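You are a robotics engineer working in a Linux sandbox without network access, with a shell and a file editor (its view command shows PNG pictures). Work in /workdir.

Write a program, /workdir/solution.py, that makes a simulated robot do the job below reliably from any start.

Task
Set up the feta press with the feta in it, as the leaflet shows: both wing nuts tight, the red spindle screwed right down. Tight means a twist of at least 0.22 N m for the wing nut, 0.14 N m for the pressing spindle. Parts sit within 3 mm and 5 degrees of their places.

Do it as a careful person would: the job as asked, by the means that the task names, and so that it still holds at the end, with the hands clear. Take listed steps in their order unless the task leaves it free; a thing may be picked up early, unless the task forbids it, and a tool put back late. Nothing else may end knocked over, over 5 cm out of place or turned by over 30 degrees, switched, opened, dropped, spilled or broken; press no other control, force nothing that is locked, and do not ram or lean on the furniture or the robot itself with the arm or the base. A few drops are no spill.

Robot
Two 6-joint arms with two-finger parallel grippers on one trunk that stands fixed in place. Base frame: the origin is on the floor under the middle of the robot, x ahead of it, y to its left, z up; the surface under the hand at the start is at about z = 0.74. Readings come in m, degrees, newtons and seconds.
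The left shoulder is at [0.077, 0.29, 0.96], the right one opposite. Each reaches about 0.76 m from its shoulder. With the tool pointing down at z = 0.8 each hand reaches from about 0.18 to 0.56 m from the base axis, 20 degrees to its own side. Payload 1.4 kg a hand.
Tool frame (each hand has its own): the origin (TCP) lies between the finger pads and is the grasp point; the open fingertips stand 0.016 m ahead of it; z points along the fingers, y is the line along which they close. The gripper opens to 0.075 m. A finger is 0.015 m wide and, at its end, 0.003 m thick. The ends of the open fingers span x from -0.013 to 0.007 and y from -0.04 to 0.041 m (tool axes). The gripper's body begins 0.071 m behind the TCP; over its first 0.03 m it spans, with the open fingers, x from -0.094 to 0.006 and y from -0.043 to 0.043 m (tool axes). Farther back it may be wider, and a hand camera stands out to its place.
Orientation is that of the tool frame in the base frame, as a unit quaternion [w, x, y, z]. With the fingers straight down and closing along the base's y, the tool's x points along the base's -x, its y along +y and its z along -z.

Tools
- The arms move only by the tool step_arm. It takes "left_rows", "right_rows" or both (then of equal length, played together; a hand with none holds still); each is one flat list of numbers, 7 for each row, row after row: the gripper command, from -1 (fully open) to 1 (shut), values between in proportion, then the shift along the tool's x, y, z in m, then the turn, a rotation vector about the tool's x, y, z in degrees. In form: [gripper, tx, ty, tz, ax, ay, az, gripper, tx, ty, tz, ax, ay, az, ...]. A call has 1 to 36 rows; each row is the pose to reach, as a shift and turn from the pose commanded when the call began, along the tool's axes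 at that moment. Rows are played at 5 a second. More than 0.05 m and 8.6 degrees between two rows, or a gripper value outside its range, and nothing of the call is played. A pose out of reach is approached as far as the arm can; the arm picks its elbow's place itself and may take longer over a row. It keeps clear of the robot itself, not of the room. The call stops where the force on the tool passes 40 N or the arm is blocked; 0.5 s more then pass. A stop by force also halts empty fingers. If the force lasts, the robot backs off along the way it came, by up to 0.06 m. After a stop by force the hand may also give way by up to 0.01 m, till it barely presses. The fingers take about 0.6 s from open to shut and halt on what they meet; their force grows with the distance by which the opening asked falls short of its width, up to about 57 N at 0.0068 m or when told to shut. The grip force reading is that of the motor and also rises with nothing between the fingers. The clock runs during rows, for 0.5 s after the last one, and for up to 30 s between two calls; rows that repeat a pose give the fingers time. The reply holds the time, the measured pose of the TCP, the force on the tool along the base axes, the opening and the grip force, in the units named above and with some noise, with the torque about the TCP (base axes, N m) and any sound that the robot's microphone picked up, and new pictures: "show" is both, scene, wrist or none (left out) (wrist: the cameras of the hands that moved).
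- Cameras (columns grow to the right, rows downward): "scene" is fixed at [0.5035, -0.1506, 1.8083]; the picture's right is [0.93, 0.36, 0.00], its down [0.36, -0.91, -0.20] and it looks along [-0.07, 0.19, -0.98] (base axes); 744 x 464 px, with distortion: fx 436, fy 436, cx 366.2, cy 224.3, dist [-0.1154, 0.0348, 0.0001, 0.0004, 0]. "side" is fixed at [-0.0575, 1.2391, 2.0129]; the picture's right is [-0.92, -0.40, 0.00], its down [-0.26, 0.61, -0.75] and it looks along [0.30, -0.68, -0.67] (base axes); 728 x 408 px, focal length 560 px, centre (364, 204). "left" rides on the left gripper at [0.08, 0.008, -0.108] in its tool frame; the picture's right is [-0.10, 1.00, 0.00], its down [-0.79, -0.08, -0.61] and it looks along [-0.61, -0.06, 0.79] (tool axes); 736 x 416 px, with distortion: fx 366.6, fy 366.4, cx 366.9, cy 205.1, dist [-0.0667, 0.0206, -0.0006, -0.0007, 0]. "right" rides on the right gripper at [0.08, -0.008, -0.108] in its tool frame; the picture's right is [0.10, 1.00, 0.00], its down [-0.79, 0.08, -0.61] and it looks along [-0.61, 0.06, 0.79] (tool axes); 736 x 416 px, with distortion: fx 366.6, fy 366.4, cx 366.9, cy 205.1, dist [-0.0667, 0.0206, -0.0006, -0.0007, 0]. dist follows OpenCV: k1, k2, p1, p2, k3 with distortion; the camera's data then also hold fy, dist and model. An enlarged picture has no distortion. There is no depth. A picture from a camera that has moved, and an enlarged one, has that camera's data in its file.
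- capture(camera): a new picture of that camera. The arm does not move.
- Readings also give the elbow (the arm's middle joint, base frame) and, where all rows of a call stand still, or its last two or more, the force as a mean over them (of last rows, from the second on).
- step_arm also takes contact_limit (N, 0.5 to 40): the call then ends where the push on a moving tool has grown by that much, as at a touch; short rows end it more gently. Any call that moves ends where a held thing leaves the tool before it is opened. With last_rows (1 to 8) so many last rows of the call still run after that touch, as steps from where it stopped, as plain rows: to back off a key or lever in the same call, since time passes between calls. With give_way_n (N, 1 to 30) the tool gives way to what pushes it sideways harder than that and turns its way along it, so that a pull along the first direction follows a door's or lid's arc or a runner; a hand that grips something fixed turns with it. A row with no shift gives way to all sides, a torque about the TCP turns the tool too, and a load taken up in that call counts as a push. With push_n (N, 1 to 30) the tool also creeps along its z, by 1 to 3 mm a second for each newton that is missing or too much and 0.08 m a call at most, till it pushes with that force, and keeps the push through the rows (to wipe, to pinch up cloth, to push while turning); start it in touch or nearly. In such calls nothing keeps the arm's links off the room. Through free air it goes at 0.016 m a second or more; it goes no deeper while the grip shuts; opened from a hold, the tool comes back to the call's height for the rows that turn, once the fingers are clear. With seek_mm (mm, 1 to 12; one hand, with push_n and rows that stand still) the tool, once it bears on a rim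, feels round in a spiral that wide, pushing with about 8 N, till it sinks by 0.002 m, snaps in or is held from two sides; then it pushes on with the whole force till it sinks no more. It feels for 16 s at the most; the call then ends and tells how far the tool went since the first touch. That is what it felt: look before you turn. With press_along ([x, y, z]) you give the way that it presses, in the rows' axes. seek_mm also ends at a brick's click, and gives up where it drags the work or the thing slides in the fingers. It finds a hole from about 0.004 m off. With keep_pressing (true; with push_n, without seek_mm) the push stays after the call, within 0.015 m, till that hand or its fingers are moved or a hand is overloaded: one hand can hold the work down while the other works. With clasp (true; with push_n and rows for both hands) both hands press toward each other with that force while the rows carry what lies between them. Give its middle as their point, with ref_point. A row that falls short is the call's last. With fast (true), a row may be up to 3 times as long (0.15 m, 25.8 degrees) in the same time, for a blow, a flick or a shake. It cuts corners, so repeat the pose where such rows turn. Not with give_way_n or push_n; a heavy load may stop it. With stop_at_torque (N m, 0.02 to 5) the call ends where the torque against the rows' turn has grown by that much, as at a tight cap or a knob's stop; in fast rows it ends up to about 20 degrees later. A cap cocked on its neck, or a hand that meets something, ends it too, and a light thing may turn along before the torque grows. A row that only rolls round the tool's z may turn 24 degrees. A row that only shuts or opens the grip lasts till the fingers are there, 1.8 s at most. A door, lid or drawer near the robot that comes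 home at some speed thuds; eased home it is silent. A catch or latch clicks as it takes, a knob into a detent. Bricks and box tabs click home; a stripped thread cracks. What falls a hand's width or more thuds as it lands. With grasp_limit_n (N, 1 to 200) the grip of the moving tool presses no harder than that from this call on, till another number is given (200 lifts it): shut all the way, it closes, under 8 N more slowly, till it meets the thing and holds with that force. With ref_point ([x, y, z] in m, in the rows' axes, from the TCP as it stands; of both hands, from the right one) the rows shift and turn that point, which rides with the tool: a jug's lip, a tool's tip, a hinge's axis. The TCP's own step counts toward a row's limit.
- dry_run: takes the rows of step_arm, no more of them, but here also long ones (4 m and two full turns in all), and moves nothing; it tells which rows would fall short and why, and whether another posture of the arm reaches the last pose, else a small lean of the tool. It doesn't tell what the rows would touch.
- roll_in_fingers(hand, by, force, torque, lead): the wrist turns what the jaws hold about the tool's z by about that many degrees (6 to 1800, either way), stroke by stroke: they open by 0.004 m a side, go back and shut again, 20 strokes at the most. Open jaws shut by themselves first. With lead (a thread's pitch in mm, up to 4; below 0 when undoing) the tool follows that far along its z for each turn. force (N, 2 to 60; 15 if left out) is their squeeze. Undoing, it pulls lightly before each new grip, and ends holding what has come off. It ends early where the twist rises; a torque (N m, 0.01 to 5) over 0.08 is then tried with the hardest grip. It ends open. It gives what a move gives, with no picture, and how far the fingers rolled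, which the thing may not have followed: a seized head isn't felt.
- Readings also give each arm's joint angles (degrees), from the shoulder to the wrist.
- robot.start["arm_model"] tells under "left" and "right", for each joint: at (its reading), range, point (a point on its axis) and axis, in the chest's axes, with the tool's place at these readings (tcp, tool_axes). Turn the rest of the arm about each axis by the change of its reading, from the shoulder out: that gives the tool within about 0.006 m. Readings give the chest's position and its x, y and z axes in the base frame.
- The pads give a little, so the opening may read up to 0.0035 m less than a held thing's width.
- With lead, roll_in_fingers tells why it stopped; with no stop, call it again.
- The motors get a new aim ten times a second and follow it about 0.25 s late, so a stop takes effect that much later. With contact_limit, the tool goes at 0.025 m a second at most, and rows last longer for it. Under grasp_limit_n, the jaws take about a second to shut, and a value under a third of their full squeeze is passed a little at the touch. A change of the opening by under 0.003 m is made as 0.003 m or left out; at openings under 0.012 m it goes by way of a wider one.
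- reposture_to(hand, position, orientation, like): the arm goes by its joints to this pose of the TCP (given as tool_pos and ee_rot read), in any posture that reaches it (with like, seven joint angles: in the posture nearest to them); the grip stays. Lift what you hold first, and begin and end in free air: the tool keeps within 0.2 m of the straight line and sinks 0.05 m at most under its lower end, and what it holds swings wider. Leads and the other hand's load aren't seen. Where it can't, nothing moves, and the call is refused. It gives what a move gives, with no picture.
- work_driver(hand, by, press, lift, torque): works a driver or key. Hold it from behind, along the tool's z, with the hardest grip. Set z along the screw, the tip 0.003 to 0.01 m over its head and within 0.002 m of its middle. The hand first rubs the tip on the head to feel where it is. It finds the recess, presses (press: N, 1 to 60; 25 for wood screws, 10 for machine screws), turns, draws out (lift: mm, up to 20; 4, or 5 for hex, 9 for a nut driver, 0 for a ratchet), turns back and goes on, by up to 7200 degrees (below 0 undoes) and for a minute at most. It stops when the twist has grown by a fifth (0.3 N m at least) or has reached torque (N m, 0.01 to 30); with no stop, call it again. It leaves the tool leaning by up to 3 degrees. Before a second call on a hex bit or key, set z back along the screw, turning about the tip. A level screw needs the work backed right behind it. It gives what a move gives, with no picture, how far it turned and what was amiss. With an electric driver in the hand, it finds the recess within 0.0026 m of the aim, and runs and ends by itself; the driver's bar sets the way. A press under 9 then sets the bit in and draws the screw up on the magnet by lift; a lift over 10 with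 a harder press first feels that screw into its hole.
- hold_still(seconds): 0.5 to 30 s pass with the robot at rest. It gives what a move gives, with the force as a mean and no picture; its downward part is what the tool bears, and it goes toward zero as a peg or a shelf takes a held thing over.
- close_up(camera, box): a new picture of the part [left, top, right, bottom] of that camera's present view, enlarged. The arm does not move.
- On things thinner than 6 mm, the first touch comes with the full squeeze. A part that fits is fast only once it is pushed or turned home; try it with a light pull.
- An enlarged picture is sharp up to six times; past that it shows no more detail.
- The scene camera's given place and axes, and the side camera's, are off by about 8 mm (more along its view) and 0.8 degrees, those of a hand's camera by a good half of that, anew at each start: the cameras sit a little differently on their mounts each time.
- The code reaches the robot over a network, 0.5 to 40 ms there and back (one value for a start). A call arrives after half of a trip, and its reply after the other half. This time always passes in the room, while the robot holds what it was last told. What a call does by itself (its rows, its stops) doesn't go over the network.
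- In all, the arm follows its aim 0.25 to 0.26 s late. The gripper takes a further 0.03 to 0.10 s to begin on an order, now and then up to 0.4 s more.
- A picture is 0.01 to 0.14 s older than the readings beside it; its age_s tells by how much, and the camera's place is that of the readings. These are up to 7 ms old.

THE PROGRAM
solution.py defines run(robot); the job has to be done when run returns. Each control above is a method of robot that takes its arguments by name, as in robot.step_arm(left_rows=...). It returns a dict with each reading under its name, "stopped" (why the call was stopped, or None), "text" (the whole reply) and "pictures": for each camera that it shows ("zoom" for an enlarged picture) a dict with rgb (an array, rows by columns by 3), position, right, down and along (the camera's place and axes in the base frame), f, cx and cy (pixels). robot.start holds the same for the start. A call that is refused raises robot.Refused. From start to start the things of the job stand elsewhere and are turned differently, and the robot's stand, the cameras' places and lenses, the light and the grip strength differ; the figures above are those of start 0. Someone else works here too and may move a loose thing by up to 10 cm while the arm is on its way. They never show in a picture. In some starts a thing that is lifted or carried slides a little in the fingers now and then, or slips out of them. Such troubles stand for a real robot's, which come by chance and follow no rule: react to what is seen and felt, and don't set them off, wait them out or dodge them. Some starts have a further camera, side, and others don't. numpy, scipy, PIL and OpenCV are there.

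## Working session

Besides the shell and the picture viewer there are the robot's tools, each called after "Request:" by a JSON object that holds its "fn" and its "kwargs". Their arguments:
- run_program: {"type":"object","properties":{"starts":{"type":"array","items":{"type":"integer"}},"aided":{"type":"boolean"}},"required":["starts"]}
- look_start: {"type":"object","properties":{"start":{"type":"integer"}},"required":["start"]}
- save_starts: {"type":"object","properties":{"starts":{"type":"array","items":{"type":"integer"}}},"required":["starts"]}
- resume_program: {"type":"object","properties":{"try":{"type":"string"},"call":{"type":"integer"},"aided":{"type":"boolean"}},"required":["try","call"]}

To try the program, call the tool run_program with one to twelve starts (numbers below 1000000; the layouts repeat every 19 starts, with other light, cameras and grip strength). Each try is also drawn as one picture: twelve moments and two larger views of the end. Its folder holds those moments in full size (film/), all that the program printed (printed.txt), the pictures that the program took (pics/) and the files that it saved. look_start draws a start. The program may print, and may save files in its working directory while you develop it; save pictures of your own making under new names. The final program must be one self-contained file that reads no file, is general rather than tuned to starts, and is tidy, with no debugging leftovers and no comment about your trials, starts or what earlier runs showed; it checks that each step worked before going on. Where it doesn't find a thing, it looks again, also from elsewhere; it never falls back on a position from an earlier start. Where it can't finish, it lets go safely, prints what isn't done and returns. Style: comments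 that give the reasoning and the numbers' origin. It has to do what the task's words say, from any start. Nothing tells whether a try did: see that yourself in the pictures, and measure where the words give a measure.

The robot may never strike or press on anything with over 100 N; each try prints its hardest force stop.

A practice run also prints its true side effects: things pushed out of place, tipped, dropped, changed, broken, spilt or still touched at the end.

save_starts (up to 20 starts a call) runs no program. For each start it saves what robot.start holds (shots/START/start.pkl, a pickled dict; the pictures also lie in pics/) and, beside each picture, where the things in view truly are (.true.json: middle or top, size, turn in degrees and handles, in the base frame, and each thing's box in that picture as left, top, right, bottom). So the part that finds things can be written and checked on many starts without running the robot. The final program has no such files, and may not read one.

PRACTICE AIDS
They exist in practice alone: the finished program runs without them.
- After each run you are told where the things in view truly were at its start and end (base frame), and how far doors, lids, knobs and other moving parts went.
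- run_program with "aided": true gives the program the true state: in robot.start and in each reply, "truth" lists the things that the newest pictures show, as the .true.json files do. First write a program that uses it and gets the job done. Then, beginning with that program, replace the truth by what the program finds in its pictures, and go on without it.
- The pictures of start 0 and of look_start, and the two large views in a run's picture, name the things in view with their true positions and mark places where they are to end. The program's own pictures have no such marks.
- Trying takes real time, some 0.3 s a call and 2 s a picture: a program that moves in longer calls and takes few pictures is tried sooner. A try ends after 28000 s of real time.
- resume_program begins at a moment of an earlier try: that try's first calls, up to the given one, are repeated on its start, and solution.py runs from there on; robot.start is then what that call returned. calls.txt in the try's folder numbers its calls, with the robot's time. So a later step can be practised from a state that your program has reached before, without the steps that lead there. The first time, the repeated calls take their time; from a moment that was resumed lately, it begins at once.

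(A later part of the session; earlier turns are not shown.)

```bash
cd /workdir; cat dev/src/p70*.py
```

```text
# --------------------------------------------------------------------------------------
# Moving and looking
# --------------------------------------------------------------------------------------
class Trouble(Exception):
    """A step didn't work out as planned; it is worth another try."""


class Lost(Trouble):
    """A thing isn't where it was believed to be."""

    def __init__(self, thing, why="isn't where it was"):
        super().__init__(f"the {thing.kind} {why}")
        self.thing = thing


class Blocked(Trouble):
    """The arm has met something where there should be nothing."""


STRIDE, SWING = 0.04, 7.5 * DEG  # the most for one row: a little under what step_arm allows
SHORT = "a row fell short"  # which ends a call without counting as a stop
# Out of the scene camera's way; with a load, still over the table.
PARKED = {hand: joints(hand, pose((0.1, 0.55 * s, 1.0), rot(Z, 80 * s) @ DOWN)) for hand, s in zip(HANDS, (1, -1))}
ASIDE = {hand: joints(hand, pose((0.4, 0.42 * s, 0.95), rot(Z, 30 * s) @ DOWN)) for hand, s in zip(HANDS, (1, -1))}
LANDMARKS = ("base", "green board", "tray", "drain", "mould", "feta", "plate", "tube", "bar", "spindle")
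# By how much a thing on the table may have moved: hardly, or noticeably.
STILL, NUDGED, PUSHED = spread(0, 0), spread((0.7, 0.7, 0.05), (0.03, 0.03, 0.5)), spread((10, 10, 0.5), (0.5, 0.5, 12))
SCREWED = spread((0.3, 0.3, 2), (0.5, 0.5, 15))  # a part on its thread may not have followed the fingers


def rows_apart(A, B):
    d = gap(A, B)
    return max(np.linalg.norm(d[:3]) / STRIDE, np.linalg.norm(d[3:]) / SWING)


class Rig:
    def __init__(self, robot):
        self.robot, self.world = robot, World(robot.start)
        self.arms = list(self.world.arms.values())
        self.lenses = {hand: Picture(robot.start["pictures"][hand]) for hand in HANDS}

    def call(self, control, **arguments):
        try:
            reply = getattr(self.robot, control)(**arguments)
        except self.robot.Refused as refusal:
            raise Trouble(f"{control} was refused: {refusal}") from refusal
        for arm in self.arms:
            if arm.hand + "_tool_pos" in reply:
                arm.note(reply)
        return reply

    def play(self, arm, readings, **options):
        """Leads the tool through poses, given as they should read; tells whether it was stopped. The rows
        count from the reading, not from the last command: what the arm trails by then cancels, and a stop
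        leaves nothing to track."""
        while True:
            rows, last, turn = [], arm.read, np.zeros(3)
            while readings and len(rows) < 36 * 7:
                n = max(int(np.ceil(rows_apart(last, readings[0]) / (3 if options.get("fast") else 1) - 0.05)), 1)
                last = nudge(last, gap(last, readings[0]) / n)
                readings = readings[n == 1:]
                step = inv(arm.read) @ last
                short = rotvec(step[:3, :3]) / DEG
                turn = min(short, short - 360 * unit(short), key=lambda v: np.linalg.norm(v - turn))  # on past 180 degrees
                rows += [arm.grip, *step[:3, 3], *turn]
            arm.asked = last
            stopped = self.call("step_arm", **{arm.hand + "_rows": [float(v) for v in rows]}, **options)["stopped"]
            if arm.held and (arm.width < max(0.3 * arm.pinch, arm.pinch - 7 * MM) or "left the tool" in (stopped or "")):
                raise Lost(arm.held, "has slipped")
            if not stopped and rows_apart(arm.read, last) > 0.7:
                return SHORT
            if stopped or not readings:
                return stopped

    def move(self, arm, T, **options):
        """In a straight line to the true pose T."""
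        return self.play(arm, [forward(arm.hand, arm.aim(T))[0]] * 2, **options)

    def steer(self, arm, T, within=MM):
        """The same in free air. Friction leaves the tool off at random, by some 0.7 mm sideways and 1 mm in
        height, so it is tried again while it is off by more than within, or twice that in height."""
        for k in range(4):
            if self.move(arm, T) not in (None, SHORT) or (k and np.linalg.norm(gap(arm.T, T)[:3]) > 8 * MM):
                raise Blocked("the arm was stopped on its way")
            if np.linalg.norm(gap(arm.T, T) * [1, 1, 0.5, 0.04, 0.04, 0.04]) < within:
                break

    def feel(self, arm, T, limit):
        """To T or to a touch; tells whether it touched. Friction may feign a touch, but a true one stops a second try as well."""
        for k in range(6):
            before = arm.T
            if not self.move(arm, T, contact_limit=limit):
                return False
            if k and np.linalg.norm(gap(before, arm.T)[:3]) < 2 * MM:
                break
        return True

    def jaws(self, arm, width, **options):
        arm.grip = float(np.clip(1 - 2 * width / OPEN, -1, 1))
        self.play(arm, [arm.read], **options)

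    def route(self, arm, goal):
        """Tool readings on the way to the joint readings goal: up, across by the joints, and down again, no
        higher than it takes to keep 15 mm clear. An empty hand also keeps above the rods' height, in case
        something has been moved; a load is carried low, in case it slips."""
        def climb(q, level):
            T = forward(arm.hand, q)[0]
            ups = np.linspace(0, max(level - T[2, 3], 0), 6)[1:]
            low, high = np.minimum(LOWEST, q), np.maximum(HIGHEST, q)
            tools = [attainable(arm.hand, shifted(T, up * Z), functools.partial(joints, arm.hand)) if up else T for up in ups]
            return [q, *joints(arm.hand, np.array(tools), low[2]).clip(low, high)]

        load = apply(arm.held.local, arm.held.shape.cloud) if arm.held else np.zeros((1, 3))
        far = np.linalg.norm(forward(arm.hand, goal)[0][:3, 3] - arm.read[:3, 3]) > 0.08
        relief, bent, best = Relief(self.world), arm.bent(goal), None
        for level, draw_in in itertools.product(np.arange(0.91 if far and not arm.held else 0.79, 1.12, 0.03), (0, 25)):
            rise, fall = climb(arm.q, level), climb(goal, level)[::-1]
            halfway = ((rise[-1] + fall[0]) / 2 + draw_in * np.array([0, -1, 0.5, 0, 0, 0])).clip(LOWEST, HIGHEST)
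            corners = rise + [halfway] + fall
            path = [q for a, b in zip(corners, corners[1:]) for q in np.linspace(a, b, int(np.abs(b - a).max() / 2.5) + 2)[1:]]
            chains = [forward(arm.hand, q + bent) for q in path]
            tools = np.array([shifted(chain[0], arm.errors[12:15]) for chain in chains])
            wrists = np.array([chain[1][3:5] for chain in chains]) - 45 * MM * Z
            lack = np.max([relief.gripper_lack(tools, arm.width, level=2), relief.lack(wrists, 2),
                           relief.lack(load @ tools[:, :3, :3].transpose(0, 2, 1) + tools[:, None, :3, 3], 2)], 0)
            lengths = np.linalg.norm(np.diff(tools[:, :3, 3], axis=0), axis=1)
            sideways = np.linalg.norm(np.diff(tools[:, :2], axis=0) * [0.1, 0.1, 0.1, 1], axis=(1, 2))
            risk = float(np.maximum(lack[1:] + 6 * MM, 0) @ sideways)
            cost = lengths.sum() + 1e4 * risk
            if best is None or cost < best[0]:
                best = cost, path, (rise[-1], fall[0])
            if not risk:
                break
        _, path, corners = best
        readings, last = [], arm.read
        poses = [forward(arm.hand, q)[0] for q in path]
        for q, T, following in zip(path, poses, poses[1:] + [None]):
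            at_corner = any(np.allclose(q, corner) for corner in corners) and rows_apart(last, T) > 0.05
            if following is None or at_corner or rows_apart(last, following) > 1:
                readings += [T] * (1 + at_corner)  # the arm trails, and would cut the corner
                last = T
        return readings + [last]

    def fly(self, arm, goal):
        for _ in range(3):
            stopped = self.play(arm, self.route(arm, goal))
            if not stopped:
                break
            if stopped != SHORT:
                raise Blocked("the arm was stopped on its way")

    def park(self, arm):
        goal = (ASIDE if arm.held else PARKED)[arm.hand]
        if np.abs(arm.q - goal).max() > 10:
            self.fly(arm, goal)

    def travel(self, arm, T):
        """To the true pose T, or as near to it as the arm gets at that height. One arm works at a time."""
        self.park(self.arms[arm is self.arms[0]])
        reading = forward(arm.hand, arm.aim(attainable(arm.hand, T, arm.aims)))[0]
        self.fly(arm, joints(arm.hand, reading, LOWEST[2]).clip(LOWEST, HIGHEST))

    def measure(self, thing, picture, camera, *slacks, mover=None):
        """Fits the thing in the picture. True: seen and taken in. False: not there. None: out of sight.
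        slacks: by how much it, or the mover that it rides on, may have moved, likeliest first; a later one
        has to fit clearly better."""
        world, mover, best = self.world, mover or thing, None
        blockers, lever = world.blockers(thing, camera), about(thing.T[:3, 3] - mover.T[:3, 3])
        for k, slack in enumerate(slacks or [STILL]):
            cov = 2 * (world.doubt(thing, camera) + lever @ slack @ lever.T)  # wide, since the filter tends to be too sure
            fit = Fit(picture, camera.T, thing.shape, thing.T, cov, blockers)
            if not fit.in_view:
                return None
            merit = fit.support + 0.4 * fit.tint - (0.05 + 3 / len(fit.sight.edge)) * k  # few edges are easily fitted by chance
            if convincing(thing.kind, fit, 0.06 if k else -0.06, 0.35) and (best is None or merit > best[0]):
                best = merit, fit, slack
        if best is None:
            return False
        world.loosen(mover, best[2])
        world.accept(thing, camera, best[1])
        return True

    def snap(self, arm):
        return Picture(self.call("capture", camera=arm.hand)["pictures"][arm.hand])

    def enlarged(self, picture, camera, points, most=4):
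        """A close-up of the part of the picture that shows these points."""
        u = picture.project(apply(inv(camera.T), points))
        low, high = u.min(0) - 25, u.max(0) + 25
        size = picture.size * np.clip(((high - low) / picture.size).max(), 1 / most, 1)
        corner = np.clip((low + high - size) / 2, 0, picture.size - size)
        box = [int(v) for v in np.r_[corner, corner + size]]
        return Picture(self.call("close_up", camera=camera.kind, box=box)["pictures"]["zoom"])

    def share(self, thing, picture, camera):
        """How much of a thing's edges the picture should show."""
        return Sight(picture, camera.T, thing.shape, thing.T, self.world.blockers(thing, camera)).share

    def get_bearings(self, arm, picture, skip=None):
        """Measures whatever large things the picture shows and the filter isn't sure of, largest first."""
        for thing in sorted(self.world.all(*LANDMARKS), key=lambda t: LANDMARKS.index(t.kind)):
            unsure = np.trace(self.world.doubt(thing, arm.camera)[:3, :3]) > (1.5 * MM) ** 2
            if unsure and thing not in (skip, arm.held) and np.linalg.norm(thing.T[:3, 3] - arm.T[:3, 3]) < 0.4:
                if self.share(thing, picture, arm.camera) > 0.45:
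                    self.measure(thing, picture, arm.camera)

    def witnesses(self, picture, camera, skip=None):
        """The base and what is on it, each with how well the picture should show it, best first."""
        base = self.world.base
        members = [t for t in self.world.things if base in (t, t.parent) and t is not skip and t.kind not in ("nut", "feta")]
        worth = [self.share(t, picture, camera) * np.sqrt(t.shape.radius / base.shape.radius) * (0.5 if t.kind == "tray" else 1) for t in members]
        return sorted(zip(worth, members), key=lambda pair: -pair[0])

    def check_press(self, picture, camera, skip=None):
        """Measures the base and what is on it. Whatever is seen first tells whether it has moved."""
        base, witnesses = self.world.base, self.witnesses(picture, camera, skip)
        for k, (worth, thing) in enumerate(witnesses[:3]):
            if worth > 0.1 and self.measure(thing, picture, camera, NUDGED, PUSHED, mover=base):
                for worth, other in witnesses[k + 1:]:
                    if worth > 0.07:
                        self.measure(other, picture, camera)
                return
        if witnesses[0][0] > 0.2:
            raise Lost(base)

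    def lookout(self, arm, T):
        """A tool pose at the height of T and near it, from which the camera sees the press past the load."""
        now, relief, best = arm.T, Relief(self.world), (-np.inf, T)
        for aside in np.vstack([0 * Z, ring(0.06, 0, n=8), ring(0.12, 0, n=8)]):
            arm.T = attainable(arm.hand, shifted(T, aside), arm.aims)  # for a moment, to see what would hide what
            lack = max(relief.gripper_lack(arm.T[None], arm.width, level=2)[0], relief.lack(apply(arm.held.T, arm.held.shape.cloud), 2))
            if leeway(arm.aims(arm.T)) > 0 and lack < 0:
                worth = min(self.witnesses(self.lenses[arm.hand], arm.camera)[0][0], 0.35) - np.linalg.norm(aside)
                best = max(best, (worth, arm.T), key=lambda pair: pair[0])
        arm.T = now
        return best[1]

    def viewpoint(self, arm, point, distance, roll=0):
        """A tool pose from which the hand's camera sees the point beyond its fingertips, from as nearly
        above as may be, with the wrist about at the given roll."""
        mount = arm.camera.local
        seen = apply(mount, distance * unit(np.array([0, -0.2, 1])))
        turns = [rot(Z, yaw) @ DOWN @ rot(Y, lean) for yaw in range(0, 360, 15) for lean in range(-45, 46, 15)]
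        tools = np.array([pose(point - R @ seen, R) for R in turns])
        q, slant = arm.aims(tools), np.arccos(unit((tools @ mount)[:, :3, 3] - point)[:, 2]) / DEG
        cost = np.abs(q[:, 4]) / 60 + np.abs(q[:, 5] - roll) / 30 + (slant / 50) ** 2 + np.maximum(8 - leeway(q), 0)
        cost += 500 * np.maximum(Relief(self.world).gripper_lack(tools, arm.width, level=2) + 30 * MM, 0)
        return tools[cost.argmin()]


# --------------------------------------------------------------------------------------
# Surveying the table
# --------------------------------------------------------------------------------------
LYING = spread((15, 15, 0.15), (0.08, 0.08, 5))  # a thing as first found
PERCHED = spread((0, 0, 3), (8, 8, 0))  # and beyond that, one that has fallen onto the press


class Surveyor(Rig):
    def calibrate(self, arm):
        """The fingers tell how the camera is mounted; the base, seen from two sides, how the arm errs."""
        world, base = self.world, self.world.base
        fingers = Thing(world, "jaws", np.eye(4), spread(0.15, 0.2), arm)
        for roll in (-35, 35):
            self.travel(arm, self.viewpoint(arm, apply(base.T, 30 * MM * Z), 0.32, roll))
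            picture = self.snap(arm)
            fingers.shape = jaws_shape(arm.width)
            fit = Fit(picture, arm.camera.T, fingers.shape, fingers.T, world.doubt(fingers, arm.camera), [(RAIL, arm.T, MM)])
            if fit.support > 0.4:
                world.accept(fingers, arm.camera, fit)
            if not self.measure(base, picture, arm.camera):
                raise Lost(base)
            self.get_bearings(arm, picture)

    def overview(self):
        """The table as the scene camera sees it with both arms aside: whole, and three times enlarged."""
        for arm in self.arms:
            self.park(arm)
        whole = Picture(self.call("capture", camera="scene")["pictures"]["scene"])
        x0, x1, y0, y1 = WORKPLACE
        grid = np.array(list(itertools.product(np.linspace(x0, x1, 12), np.linspace(y0, y1, 24), [TABLE + 0.02])))
        u = whole.project(apply(inv(self.world.scene.T), grid))
        size = whole.size // 3
        low, high = np.clip([u.min(0), u.max(0) - size], 0, whole.size - size)
        shots = []
        for corner in itertools.product(*[np.linspace(a, b, int((b - a) / (0.92 * s)) + 2).astype(int) for a, b, s in zip(low, high, size)]):
            if ((u > corner) & (u < corner + size)).all(1).any():
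                shots.append(self.call("close_up", camera="scene", box=[int(v) for v in (*corner, *(corner + size))])["pictures"]["zoom"])
        return whole, mosaic(shots)

    def discover(self, thing, picture, camera, area=None, rests=None, on=None):
        """Puts a thing, with whatever rides on it, at the most convincing fit of its kind in the picture.
        on: what it has fallen onto, if that isn't the table."""
        world, kind, before = self.world, thing.kind, (thing.T, list(self.world.things))
        group = world.group(thing)
        world.things = others = [t for t in world.things if t not in group]
        area = area or (max(WORKPLACE[0], world.edge - 0.02), *WORKPLACE[1:])
        for fit in scan(world, picture, camera, kind, area, rests, *([Relief(world).tops, PERCHED] if on else [])):
            twin = any(np.linalg.norm(apply(t.T, t.shape.middle) - apply(fit.T, t.shape.middle)) < 15 * MM for t in world.all(kind))
            extra = 0.4 * max(0.7 - fit.sight.share, 0) + 0.08 * bool(on)  # where much is hidden or crowded, chance fits are likelier
            if group[1:] or (convincing(kind, fit, extra) and not twin):
                T, doubt = (fit.T, PERCHED) if on else world.settle(kind, level(fit.T, kind))
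                if group[1:] and T[:3, 0] @ before[0][:3, 0] < 0:  # the base looks the same from both ends
                    T = T @ pose(R=rot(Z, 180))
                world.reset(thing, T, LYING + doubt, on)
                world.things = others + group
                if self.measure(thing, picture, camera, STILL, spread(2, 6)):
                    return True
                world.things = others
        world.reset(thing, before[0], LYING)
        world.things = before[1]
        return False

    def look_for(self, thing, point):
        """Looks for a thing round a point, with the camera of the hand on that side."""
        (x, y), arm = point[:2], self.world.arms["left" if point[1] > 0 else "right"]
        if arm.held:
            return False
        self.travel(arm, self.viewpoint(arm, np.array([x, y, TABLE]), 0.36))
        picture = self.snap(arm)
        self.get_bearings(arm, picture)
        return self.discover(thing, picture, arm.camera, (x - 0.16, x + 0.16, y - 0.16, y + 0.16))

    def search(self, thing, near):
        """Looks near the point first, then all over the workplace."""
        places = np.array(list(itertools.product((0.3, 0.5), np.arange(-0.35, 0.6, 0.225), [TABLE]))) + max(self.world.edge - 0.2, 0) * X
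        return any(self.look_for(thing, point) for point in [near, *sorted(places, key=lambda p: np.linalg.norm(p - near))])

    def take_stock(self, skip=None):
        """Checks on all loose things from above, and returns that picture. What isn't there is struck off."""
        world = self.world
        _, picture = self.overview()
        if skip is not world.base and skip in world.things:
            world.things.remove(skip)
        gone = [t for t in world.all("green board", *PINCHES)
                if t.parent is None and t is not skip and self.measure(t, picture, world.scene, STILL, PUSHED) is False]
        world.things = [t for t in world.things if t not in gone or t is world.base]
        for thing in gone:
            self.discover(thing, picture, world.scene)
        return picture

    def find_again(self, thing):
        """Finds a lost thing. What has moved it may have moved others as well."""
        near = thing.T[:3, 3]
        if not (self.discover(thing, self.take_stock(thing), self.world.scene) or self.search(thing, near)):
            raise Lost(thing, "isn't to be found")

    def fixture(self, kind, part):
        """Notes the peg, cradles or holder that a part hides as yet. What is learnt about its place goes for them too."""
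        self.world.things.append(Thing(self.world, kind, np.eye(4), spread(0.5, 0.5), part))
        self.world.attach(self.world.things[-1], None, STILL)

    def survey(self):
        """Finds everything that the scene camera shows. Returns all parts, found or not."""
        world = self.world
        whole, picture = self.overview()
        world.things, sought = [], []

        def find(kind, area=None, where=picture):
            sought.append(Thing(world, kind, pose((0.4, 0, TABLE)), LYING))
            return sought[-1] if self.discover(sought[-1], where, world.scene, area, RESTS[kind][:1 if kind == "tube" else 2]) else None

        world.base = find("base") or sought[0]
        if not world.things and not self.search(world.base, world.base.T[:3, 3]):
            raise Trouble("the base isn't to be found")
        x, y = world.base.T[:2, 3]
        world.edge = find_edge(whole, world.scene.T, x - 0.12) or x - 0.2
        find("leaflet", (x + 0.15, x + 0.45, y - 0.3, y + 0.3), whole)
        find("green board", (x - 0.15, x + 0.12, y - 0.5, y + 0.5))
        # The white board hardly stands out from the table, but the tubes on its pegs tell where it is:
        # these are 100 mm apart and 95 mm from its middle, on the side away from the base.
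        board = Thing(world, "white board", np.eye(4), LYING)
        fits = [fit for fit in scan(world, picture, world.scene, "tube", WORKPLACE, RESTS["tube"][:1], lambda places: TABLE + BOARD)
                if convincing("tube", fit)]
        for a, b in itertools.combinations([fit.T[:3, 3] for fit in fits], 2):
            if abs(np.linalg.norm(a - b) - 0.1) < 8 * MM:
                out = unit(np.cross(a - b, Z)) * np.sign(np.cross(a - b, Z) @ (a - world.base.T[:3, 3]))
                board.local = pose(np.r_[((a + b) / 2 - 0.095 * out)[:2], TABLE], np.c_[out, np.cross(Z, out), Z])
                world.reset(board, board.local, spread((3, 3, 0.15), (0.08, 0.08, 1.5)))
                world.things.append(board)
                self.measure(board, picture, world.scene)
                break
        else:
            find("white board", (x - 0.15, x + 0.12, y - 0.5, y + 0.5))
        for kind in ("bar", "drain", "mould", "plate", "tube", "tube", "spindle", "tray", "feta", "nut", "nut"):
            find(kind)
        for part in world.all("tube", "bar", "spindle"):
            if part.T[2, 2] > 0.9:
                self.fixture({"tube": "peg", "bar": "cradle", "spindle": "holder"}[part.kind], part)
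            elif part.kind == "spindle":
                x, y = part.T[:2, 3]
                find("holder", (x - 0.12, x + 0.12, y - 0.12, y + 0.12))
        return [thing for thing in sought if thing.kind in PINCHES]
```

```bash
cd /workdir; cat dev/src/p80*.py dev/src/p82*.py
```

```text
# --------------------------------------------------------------------------------------
# Taking and putting
# --------------------------------------------------------------------------------------
def in_fingers(arm, thing, mm, degrees):
    """A covariance of nudges of a thing, given about the TCP and along the tool's axes."""
    A = about(thing.T[:3, 3] - arm.T[:3, 3]) @ turned(arm.T[:3, :3])
    return A @ spread(mm, degrees) @ A.T


def misfit(thing, seat):
    """How far a thing lies from its seat: sideways, upward, and in degrees."""
    d = gap(seat.T, thing.T)
    turn = angle_between(seat.T[:3, 2], thing.T[:3, 2]) if thing.kind == "tube" else np.linalg.norm(d[3:]) / DEG
    return np.linalg.norm(d[:2]), d[2], turn


def stray(thing, T):
    """How far the worst of a thing's corners lies beside where it would be at T."""
    return np.linalg.norm((apply(thing.T, thing.shape.points) - apply(T, thing.shape.points))[:, :2], axis=1).max()


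def sits(thing, seat):
    aside, above, turn = misfit(thing, seat)
    if thing.kind == "feta":  # too little of it shows in the mould to measure it, but lying flat it is 14 mm under the rim
        return aside < seat.within and apply(inv(seat.T) @ thing.T, thing.shape.points)[:, 2].max() < seat.entry - 5 * MM
    return aside < seat.within and above < 2.5 * MM and turn < 4


def on_thread(thing):
    """Whether this is a nut that stands on a rod, or the spindle in its bush."""
    if thing.kind not in THREADS or getattr(thing.parent, "kind", None) != "base":
        return False
    x, y, z = thing.local[:3, 3]
    return np.hypot(abs(x) - ROD_X * (thing.kind == "nut"), y) < 3 * MM and z < THREADS[thing.kind].mouth + MM and thing.local[2, 2] > 0.99


# Where a part doesn't go in as aimed, it is tried once more, and then a little to each side.
ASIDES = np.vstack([0 * Z, 0 * Z, ring(1.8 * MM, 0, n=4)])
# Each of these has up to 2.5 mm of play on the one below; left to chance, that would add up to too much.
CENTRED = ("tray", "drain", "mould")
# These give way in the fingers, unfelt, where they meet a rim; so their way down is watched.
WATCHED = CENTRED + ("feta",)


class Hands(Surveyor):
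    def look_at(self, arm, thing, *slacks, picture=None):
        """Measures the thing with the arm's camera, enlarged if it is small in the picture."""
        picture = picture or self.snap(arm)
        self.get_bearings(arm, picture, thing)
        seen = self.measure(thing, picture, arm.camera, *slacks)
        points = apply(thing.T, thing.shape.points)
        if seen is not None and (np.ptp(picture.project(apply(inv(arm.camera.T), points)), axis=0) < 0.45 * picture.size).all():
            seen = self.measure(thing, self.enlarged(picture, arm.camera, points), arm.camera, *([] if seen else slacks)) or seen
        return seen

    def inspect(self, thing):
        """A close look, from the hand on its side."""
        arm = self.world.arms["left" if thing.T[1, 3] > 0 else "right"]
        self.travel(arm, self.viewpoint(arm, apply(thing.T, thing.shape.middle), 0.24))
        if not self.look_at(arm, thing, spread(2, 2), PUSHED + spread(4, 5)):
            raise Lost(thing)

    def approach(self, arm, thing, grasp, width):
        """Brings the open fingers round the thing, looking again as they get near."""
        def tool(back):
            return moved(thing.T @ grasp, back=back)

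        def room(by):
            return way_in(Relief(self.world, self.world.group(thing)), tool(0)[None], opened(width, by))[0]

        def look():
            picture = self.snap(arm)
            if base in (thing, thing.parent):
                self.check_press(picture, arm.camera, thing if thing.parent else None)
            slacks = (STILL, SCREWED) if on_thread(thing) else (NUDGED, PUSHED + spread(0, 4))
            if thing is not base and not self.look_at(arm, thing, *slacks, picture=picture):
                raise Lost(thing)
            if room(NARROW) > 3 * MM or leeway(arm.aim(tool(0))) < -2:
                raise Trouble(f"the {thing.kind} lies otherwise than planned")

        base, above = self.world.base, moved(tool(BACK_OFF), up=35 * MM)
        self.travel(arm, moved(above, up=max(Relief(self.world).gripper_lack(above[None], arm.width)[0], 0)))
        look()
        self.jaws(arm, opened(width, NARROW if room(WIDE) > 0 else WIDE), grasp_limit_n=200)  # a limit would slow them
        self.steer(arm, tool(25 * MM), 1.5 * MM)
        look()
        self.steer(arm, tool(20 * MM))
        if self.feel(arm, tool(0), 5) and np.linalg.norm(gap(arm.T, tool(0))[:3]) > 2.5 * MM:
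            self.move(arm, tool(BACK_OFF))
            raise Trouble(f"the fingers met something on their way to the {thing.kind}")
        self.steer(arm, tool(0))

    def grip(self, arm, thing, width, force):
        """The pads give, so the opening may read 3.5 mm less than the width."""
        self.jaws(arm, 0, grasp_limit_n=force)
        if not max(width - 5 * MM, 0.4 * MM) < arm.width < width + 3 * MM:
            self.let_go(arm, width)
            raise Trouble(f"the fingers missed the {thing.kind}")

    def take(self, arm, thing, grasp, width):
        thing.tried.append(grasp)
        self.approach(arm, thing, grasp, width)
        if thing.kind == "nut" and thing.T[2, 2] < 0.5:  # it has rolled onto a wing, which only tips on the ground can catch
            self.feel(arm, moved(arm.T, up=-7 * MM), 3)
        self.grip(arm, thing, width, SQUEEZE.get(thing.kind, 60))
        # The pads have centred the thing and set it square between them.
        off = gap(np.eye(4), inv(arm.T) @ thing.T @ grasp) * [1, 0, 1, 0, 1, 0]
        self.world.reset(thing, arm.T @ nudge(np.eye(4), off) @ inv(grasp), in_fingers(arm, thing, (0.8, 0.5, 0.8), (1, 1.5, 1)), arm)
        arm.held, arm.pinch = thing, arm.width
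        self.move(arm, moved(arm.T, up=LIFT))
        self.check_hold(arm)

    def check_hold(self, arm, picture=None):
        """Measures how the load sits in the fingers, where it may have slid or turned."""
        thing = arm.held
        firm, slid = in_fingers(arm, thing, 0.3, 0.4), in_fingers(arm, thing, (4, 1, 4), (8 if thing.kind == "nut" else 3, 12, 3))
        if not self.look_at(arm, thing, firm, slid, picture=picture):
            raise Lost(thing, "isn't in the fingers as it was")

    def let_go(self, arm, width):
        """Opens the jaws no wider than needed, and backs off."""
        arm.held = None
        self.jaws(arm, opened(width, NARROW))
        self.move(arm, moved(arm.T, back=BACK_OFF))

    def lower(self, arm, by, limit):
        """Straight down by so much, or to a touch; tells whether it touched."""
        return self.move(arm, moved(arm.T, up=-by), contact_limit=limit)

    def seek(self, arm):
        """Feels round for the way down, for a load that bears on a rim."""
        self.play(arm, [arm.read] * 2, push_n=4, seek_mm=4, press_along=[float(v) for v in -arm.read[2, :3]])

    def hover(self, arm, seat):
        """Carries the load to just above where it enters its seat."""
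        def tool(up):
            return moved(seat.T @ inv(arm.held.local), up=up)

        self.travel(arm, self.lookout(arm, tool(seat.clear)) if seat.on else tool(seat.clear))
        self.check_aim(arm, seat)
        if min(leeway(arm.aim(tool(up))) for up in (0, seat.entry + HOVER)) < -2:
            raise Trouble(f"the place of the {arm.held.kind} is out of reach")
        if np.linalg.norm(gap(arm.T, tool(0))[:2]) > 8 * MM:
            self.travel(arm, tool(seat.clear))
            self.check_aim(arm, seat)
        if np.linalg.norm(gap(arm.T, tool(0))[:2]) > 12 * MM:
            raise Trouble(f"the place of the {arm.held.kind} isn't to be reached from above")

    def check_aim(self, arm, seat):
        picture = self.snap(arm)
        if seat.on:
            self.check_press(picture, arm.camera)
        self.check_hold(arm, picture)

    def line_up(self, arm, seat, up, aside=0 * Z):
        """Steers and looks till the load is seen to hang true, so high above its seat. The readings alone
        won't do: after each move the hand is up to 2 mm from where they say."""
        for k in range(4):
            self.steer(arm, shifted(seat.T @ inv(arm.held.local), aside + up * Z), 0.5 * MM)
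            self.check_aim(arm, seat)
            if stray(arm.held, shifted(seat.T, aside)) < (1 + k / 4) * MM:
                break

    def drop_height(self, arm, seat, spare=0.0):
        """How far above its seat the load has to be let go, for the fingers to have room."""
        tool = seat.T @ inv(arm.held.local)
        return np.clip(way_in(Relief(self.world), tool[None], opened(arm.pinch, NARROW))[0] + spare, 0, seat.fall)

    def set_down(self, arm, seat):
        """Puts the load on the table."""
        fall = self.drop_height(arm, seat)
        self.steer(arm, moved(seat.T @ inv(arm.held.local), up=fall + 4 * MM), 2 * MM)
        self.lower(arm, misfit(arm.held, seat)[1] - max(fall, 0.5 * MM), 3)

    def stir(self, thing):
        """Putting this in may have shifted the parts that lie loose on the base."""
        for rider in self.world.all(*CENTRED):
            if rider.parent is self.world.base and thing.kind in WATCHED + ("plate",):
                self.world.loosen(rider, spread((0.8, 0.8, 0), (0, 0, 0.4)))

    def sink(self, arm, seat, height):
        """Lowers the load to this height above its seat; tells whether it has got there."""
        thing, beyond = arm.held, 0 if height else 1.5 * MM
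        soft, watched = thing.kind == "feta", thing.kind in WATCHED

        def left():
            return misfit(thing, seat)[1] - height

        def on_rim():
            return abs(misfit(thing, seat)[1] - seat.entry) < 3.5 * MM

        self.lower(arm, left() + beyond, 3 if soft else 4)
        if on_rim() and not watched:
            self.seek(arm)
        if left() > 2.5 * MM and not on_rim():  # friction, in the guides or in the joints
            self.lower(arm, left() + beyond, 4 if soft else 8)
        self.stir(thing)
        if watched:
            self.check_aim(arm, seat)
        return left() < (4 if soft else 2.5) * MM and (not watched or misfit(thing, seat)[2] < 3)

    def insert(self, arm, seat):
        """Lowers the load into its seat on the press, or as near as the fingers can follow it. The feta is
        checked once it is just inside, and let go high: fingertips that open under the rim would shift the mould."""
        world, thing, soft = self.world, arm.held, arm.held.kind == "feta"
        fall = self.drop_height(arm, seat, 5 * MM * soft)
        for aside in ASIDES:
            self.line_up(arm, seat, seat.entry + HOVER, aside)
            if all(self.sink(arm, seat, height) for height in [seat.entry - 9 * MM] * soft + [fall]):
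                break
            above = misfit(thing, seat)[1]
            if above < seat.entry - 6 * MM and thing.kind not in WATCHED:  # it found the way in, but jammed: next time straight from there
                world.loosen(world.base, spread((1.5, 1.5, 0), (0, 0, 0.3)))
                world.tie(thing, seat.on, seat.T, spread((0.6, 0.6, 1000), 90))
            self.move(arm, moved(arm.T, up=max(seat.entry + 2 * HOVER - above, HOVER)))
            self.check_aim(arm, seat)
        else:
            raise Trouble(f"the {thing.kind} doesn't go down into its place")
        if thing.kind in CENTRED and stray(thing, seat.T) > 1.2 * MM:
            self.move(arm, moved(arm.T, up=2.5 * MM))
            self.line_up(arm, seat, fall + 1.5 * MM)

    def release(self, arm, seat):
        """Lets go, and looks where the load has come to rest."""
        world, thing = self.world, arm.held
        if seat.on:
            self.stir(thing)
            world.reset(thing, seat.T, spread(3, 2) if thing.kind == "feta" else spread((1, 1, 0.5), (0.4, 0.4, 1)), world.base)
        else:
            ends = shifted(seat.ends, gap(seat.T, thing.T)[:3] * [1, 1, 0])
            world.attach(thing, None, spread((1.5, 1.5, 1), (1, 1, 3)))
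            thing.local = ends
        self.let_go(arm, arm.pinch)
        picture = self.snap(arm)
        if seat.on:
            self.check_press(picture, arm.camera, thing)
        if self.look_at(arm, thing, STILL, spread(6, 14 if thing.kind in ("nut", "feta") else 6), picture=picture) is False:  # those may roll
            raise Lost(thing, "isn't where it was put")
        thing.tried.pop()

    def fetch(self, thing, seats):
        """Brings a thing above one of the seats, with new grips on the way if need be. Returns the arm and that seat."""
        known = []
        for _ in range(10):
            leg = next_leg(self.world, thing, seats, known)
            if leg is None and not isinstance(thing.parent, Arm):
                self.inspect(thing)
                leg = next_leg(self.world, thing, seats)
            if leg is None:
                raise Trouble(f"there is no way to bring the {thing.kind} to its place")
            arm, grasp, width, seat = leg
            known = [] if seat in seats or arm.held else [seat]
            if not arm.held:
                self.take(arm, thing, grasp, width)
                continue
            self.hover(arm, seat)
            if seat in seats:
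                return arm, seat
            self.set_down(arm, seat)
            self.release(arm, seat)
        raise Trouble(f"no grip on the {thing.kind} would do")

    def shed(self, arm):
        """Sets down whatever is in the fingers on a free place, feeling for the table."""
        thing = arm.held
        self.call("hold_still", seconds=2)  # after a slip, the fingers take their time to shut
        if arm.width > max(0.3 * arm.pinch, MM):
            arm.pinch = 0.0
            seats = free_seats(self.world, Relief(self.world), thing, [arm.T[:3, 3]], 100)
            costs = [strain(arm, (seat.T @ inv(thing.local))[None], 60 * MM)[0] for seat in seats]
            if np.isfinite(costs).any():
                self.travel(arm, moved(seats[np.argmin(costs)].T @ inv(thing.local), up=60 * MM))
            self.feel(arm, moved(arm.T, up=TABLE - arm.T[2, 3]), 4)
        self.world.attach(thing, None, STILL)
        thing.local = shifted(thing.T, Relief(self.world, [thing]).lack(apply(thing.T, thing.shape.cloud), 0) * Z)  # as if fallen straight down
        self.let_go(arm, OPEN)


# --------------------------------------------------------------------------------------
# Dragging the base within reach
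# --------------------------------------------------------------------------------------
# A hand can give a nut half a turn up to 0.44 m from its swing axis, and with a slight lean up to 0.475 m.
EASY_REACH, FULL_REACH = 0.42, 0.46
SKID = 0.11  # torque over force of the base's friction, in m, as its turn under a sideways pull shows
LEGS, STEPS = 2, 6  # a pull has two straight legs, since a thing led by one point can't go sideways at once
FOOTPRINT = np.array([x + 1j * y for x in np.linspace(-110, 110, 9) for y in np.linspace(-62.5, 62.5, 5) if abs(x) > 100 or abs(y) > 60]) * MM


def flat(T):
    """Place and heading on the table, each as a complex number."""
    return complex(*T[:2, 3]), unit(T[:2, 0]) @ [1, 1j]


def stretch(place, heading):
    """How far the less handy of the rods is from the swing axis nearer to it."""
    return np.max([np.min([abs(place + side * ROD_X * heading - complex(*hip[:2])) for hip in HIP.values()], 0) for side in (1, -1)], 0)


def trail(T, side, pulls):
    """Places and headings that the base goes through, for each row of pulls on one of its rods."""
    place, heading = flat(T)
    rod, heading, track = place + side * ROD_X * heading, np.full(len(pulls), heading), []
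    for step in np.repeat(pulls / STEPS, STEPS, axis=1).T:
        rod = rod + step
        heading = heading * np.exp(1j * side * ROD_X * (step / heading).imag / (SKID ** 2 + ROD_X ** 2))
        track.append([rod - side * ROD_X * heading, heading])
    return np.transpose(track, (1, 2, 0))


def best_pull(world, relief, side):
    """The cost and the base's poses of the shortest pull that brings both rods well within reach. The base
    keeps 10 mm from the boards and overhangs the table by 20 mm at most."""
    free = (relief.height < TABLE + 3 * MM).astype("u1")
    room = relief.CELL * (cv2.distanceTransform(free, cv2.DIST_L2, 5) - cv2.distanceTransform(1 - free, cv2.DIST_L2, 5))

    def crowding(places, headings):
        outline = places[..., None] + headings[..., None] * FOOTPRINT
        gaps = np.minimum(room.take(relief.cells(np.stack([outline.real, outline.imag], -1))) - 10 * MM, outline.real - world.edge + 20 * MM)
        return np.maximum(-gaps.min(-1), 0)

    rng, T = np.random.default_rng(), world.base.T
    now, pulls = crowding(*np.array(flat(T))[:, None]), np.zeros((1, LEGS))
    for scatter in (0.08, 0.03, 0.01):
        pulls = pulls[rng.integers(len(pulls), size=4000)] + scatter * rng.normal(size=(4000, LEGS, 2)) @ [1, 1j]
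        places, headings = trail(T, side, pulls)
        crowded, turned_by = crowding(places, headings), np.angle(headings[:, -1] / flat(T)[1])
        costs = ((np.maximum(stretch(places[:, -1], headings[:, -1]) - EASY_REACH, 0) / 0.015) ** 2 + np.abs(pulls).sum(1) / 0.1 + (turned_by / (30 * DEG)) ** 2
                 + (np.maximum(crowded.max(1) - now, 0) / (4 * MM)) ** 2 + crowded[:, -1] / (10 * MM))
        best, pulls = costs.argmin(), pulls[np.argsort(costs)[:40]]
    return costs[best], [pose((p.real, p.imag, T[2, 3]), rot(Z, np.angle(h) / DEG)) for p, h in zip(places[best], headings[best])]


def plan_drag(world):
    """The arm, grasp and width, and the base's poses, for the best pull, or for as much of it as one grip can do.
    The fingers take a rod, or the tube on it, low enough for the press not to tip."""
    base, *riders = group = world.group(world.base)
    relief, plans = Relief(world, group), []
    cloud = np.vstack([base.shape.cloud] + [apply(t.local, t.shape.cloud) for t in riders])
    for side in (1, -1):
        cost, poses = best_pull(world, relief, side)
        grasps, widths, _ = (column[side * grasps_of("base")[0][:, 0, 3] > 0] for column in grasps_of("base"))
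        if any(t.kind == "tube" and side * t.local[0, 3] > 0 for t in riders):
            widths = np.full(len(grasps), PINCHES["tube"][0][2] * MM)
        for arm in world.arms.values():
            if not arm.held:
                costs = np.maximum.accumulate([take_costs(arm, relief, T @ grasps, widths, cost) for T in [base.T] + poses[1::2]])
                plans += [(costs[n, k] + 0.6 * (len(poses) - 2 * n), arm, grasps[k], widths[k], poses[:2 * n]) for n, k in np.argwhere(np.isfinite(costs)) if n > 1]
    for _, arm, grasp, width, poses in sorted(plans, key=lambda plan: plan[0]):
        if all(clears(moved(grasp, back=back), width + WIDE, cloud, 2 * MM) for back in (0, BACK_OFF / 2, BACK_OFF)):
            return arm, grasp, width, poses
    raise Trouble("no hand can take hold of the base")


class Hauler(Hands):
    def drag(self):
        world, base = self.world, self.world.base
        arm, grasp, width, poses = plan_drag(world)
        planned = base.T
        if stretch(*flat(poses[-1])) > stretch(*flat(planned)) - 4 * MM and len(poses) == LEGS * STEPS:
            return  # it stands as well as it can
        self.approach(arm, base, grasp, width)
        if np.linalg.norm(gap(planned, base.T) * [1, 1, 0, 0, 0, 0.1]) > 8 * MM:
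            self.move(arm, moved(arm.T, back=BACK_OFF))
            return
        self.grip(arm, base, width, SQUEEZE["base"])
        wound = np.zeros(6)  # the soft arm trails its command by up to 30 mm, and would spring on when it lets go
        for T in poses:
            if self.move(arm, T @ grasp, contact_limit=20):
                wound *= 0
                break
            wound += gap(arm.read, arm.asked)
        self.play(arm, [nudge(arm.read, -wound)] * 2)
        rod = about(T[:3, 3] - (T @ grasp)[:3, 3])
        world.reset(base, shifted(T, gap(T @ grasp, arm.T)[:3] * [1, 1, 0]), rod @ spread((3, 3, 0.15), (0.08, 0.08, 8)) @ rod.T)
        self.let_go(arm, width + NARROW)
        self.look_over_press(arm)

    def look_over_press(self, arm, roll=0):
        self.travel(arm, self.viewpoint(arm, apply(self.world.base.T, 50 * MM * Z), 0.3, roll))
        picture = self.snap(arm)
        self.check_press(picture, arm.camera)
        return picture

    def bring_within_reach(self):
        for _ in range(4):
            if stretch(*flat(self.world.base.T)) < FULL_REACH:
                break
            self.drag()
```

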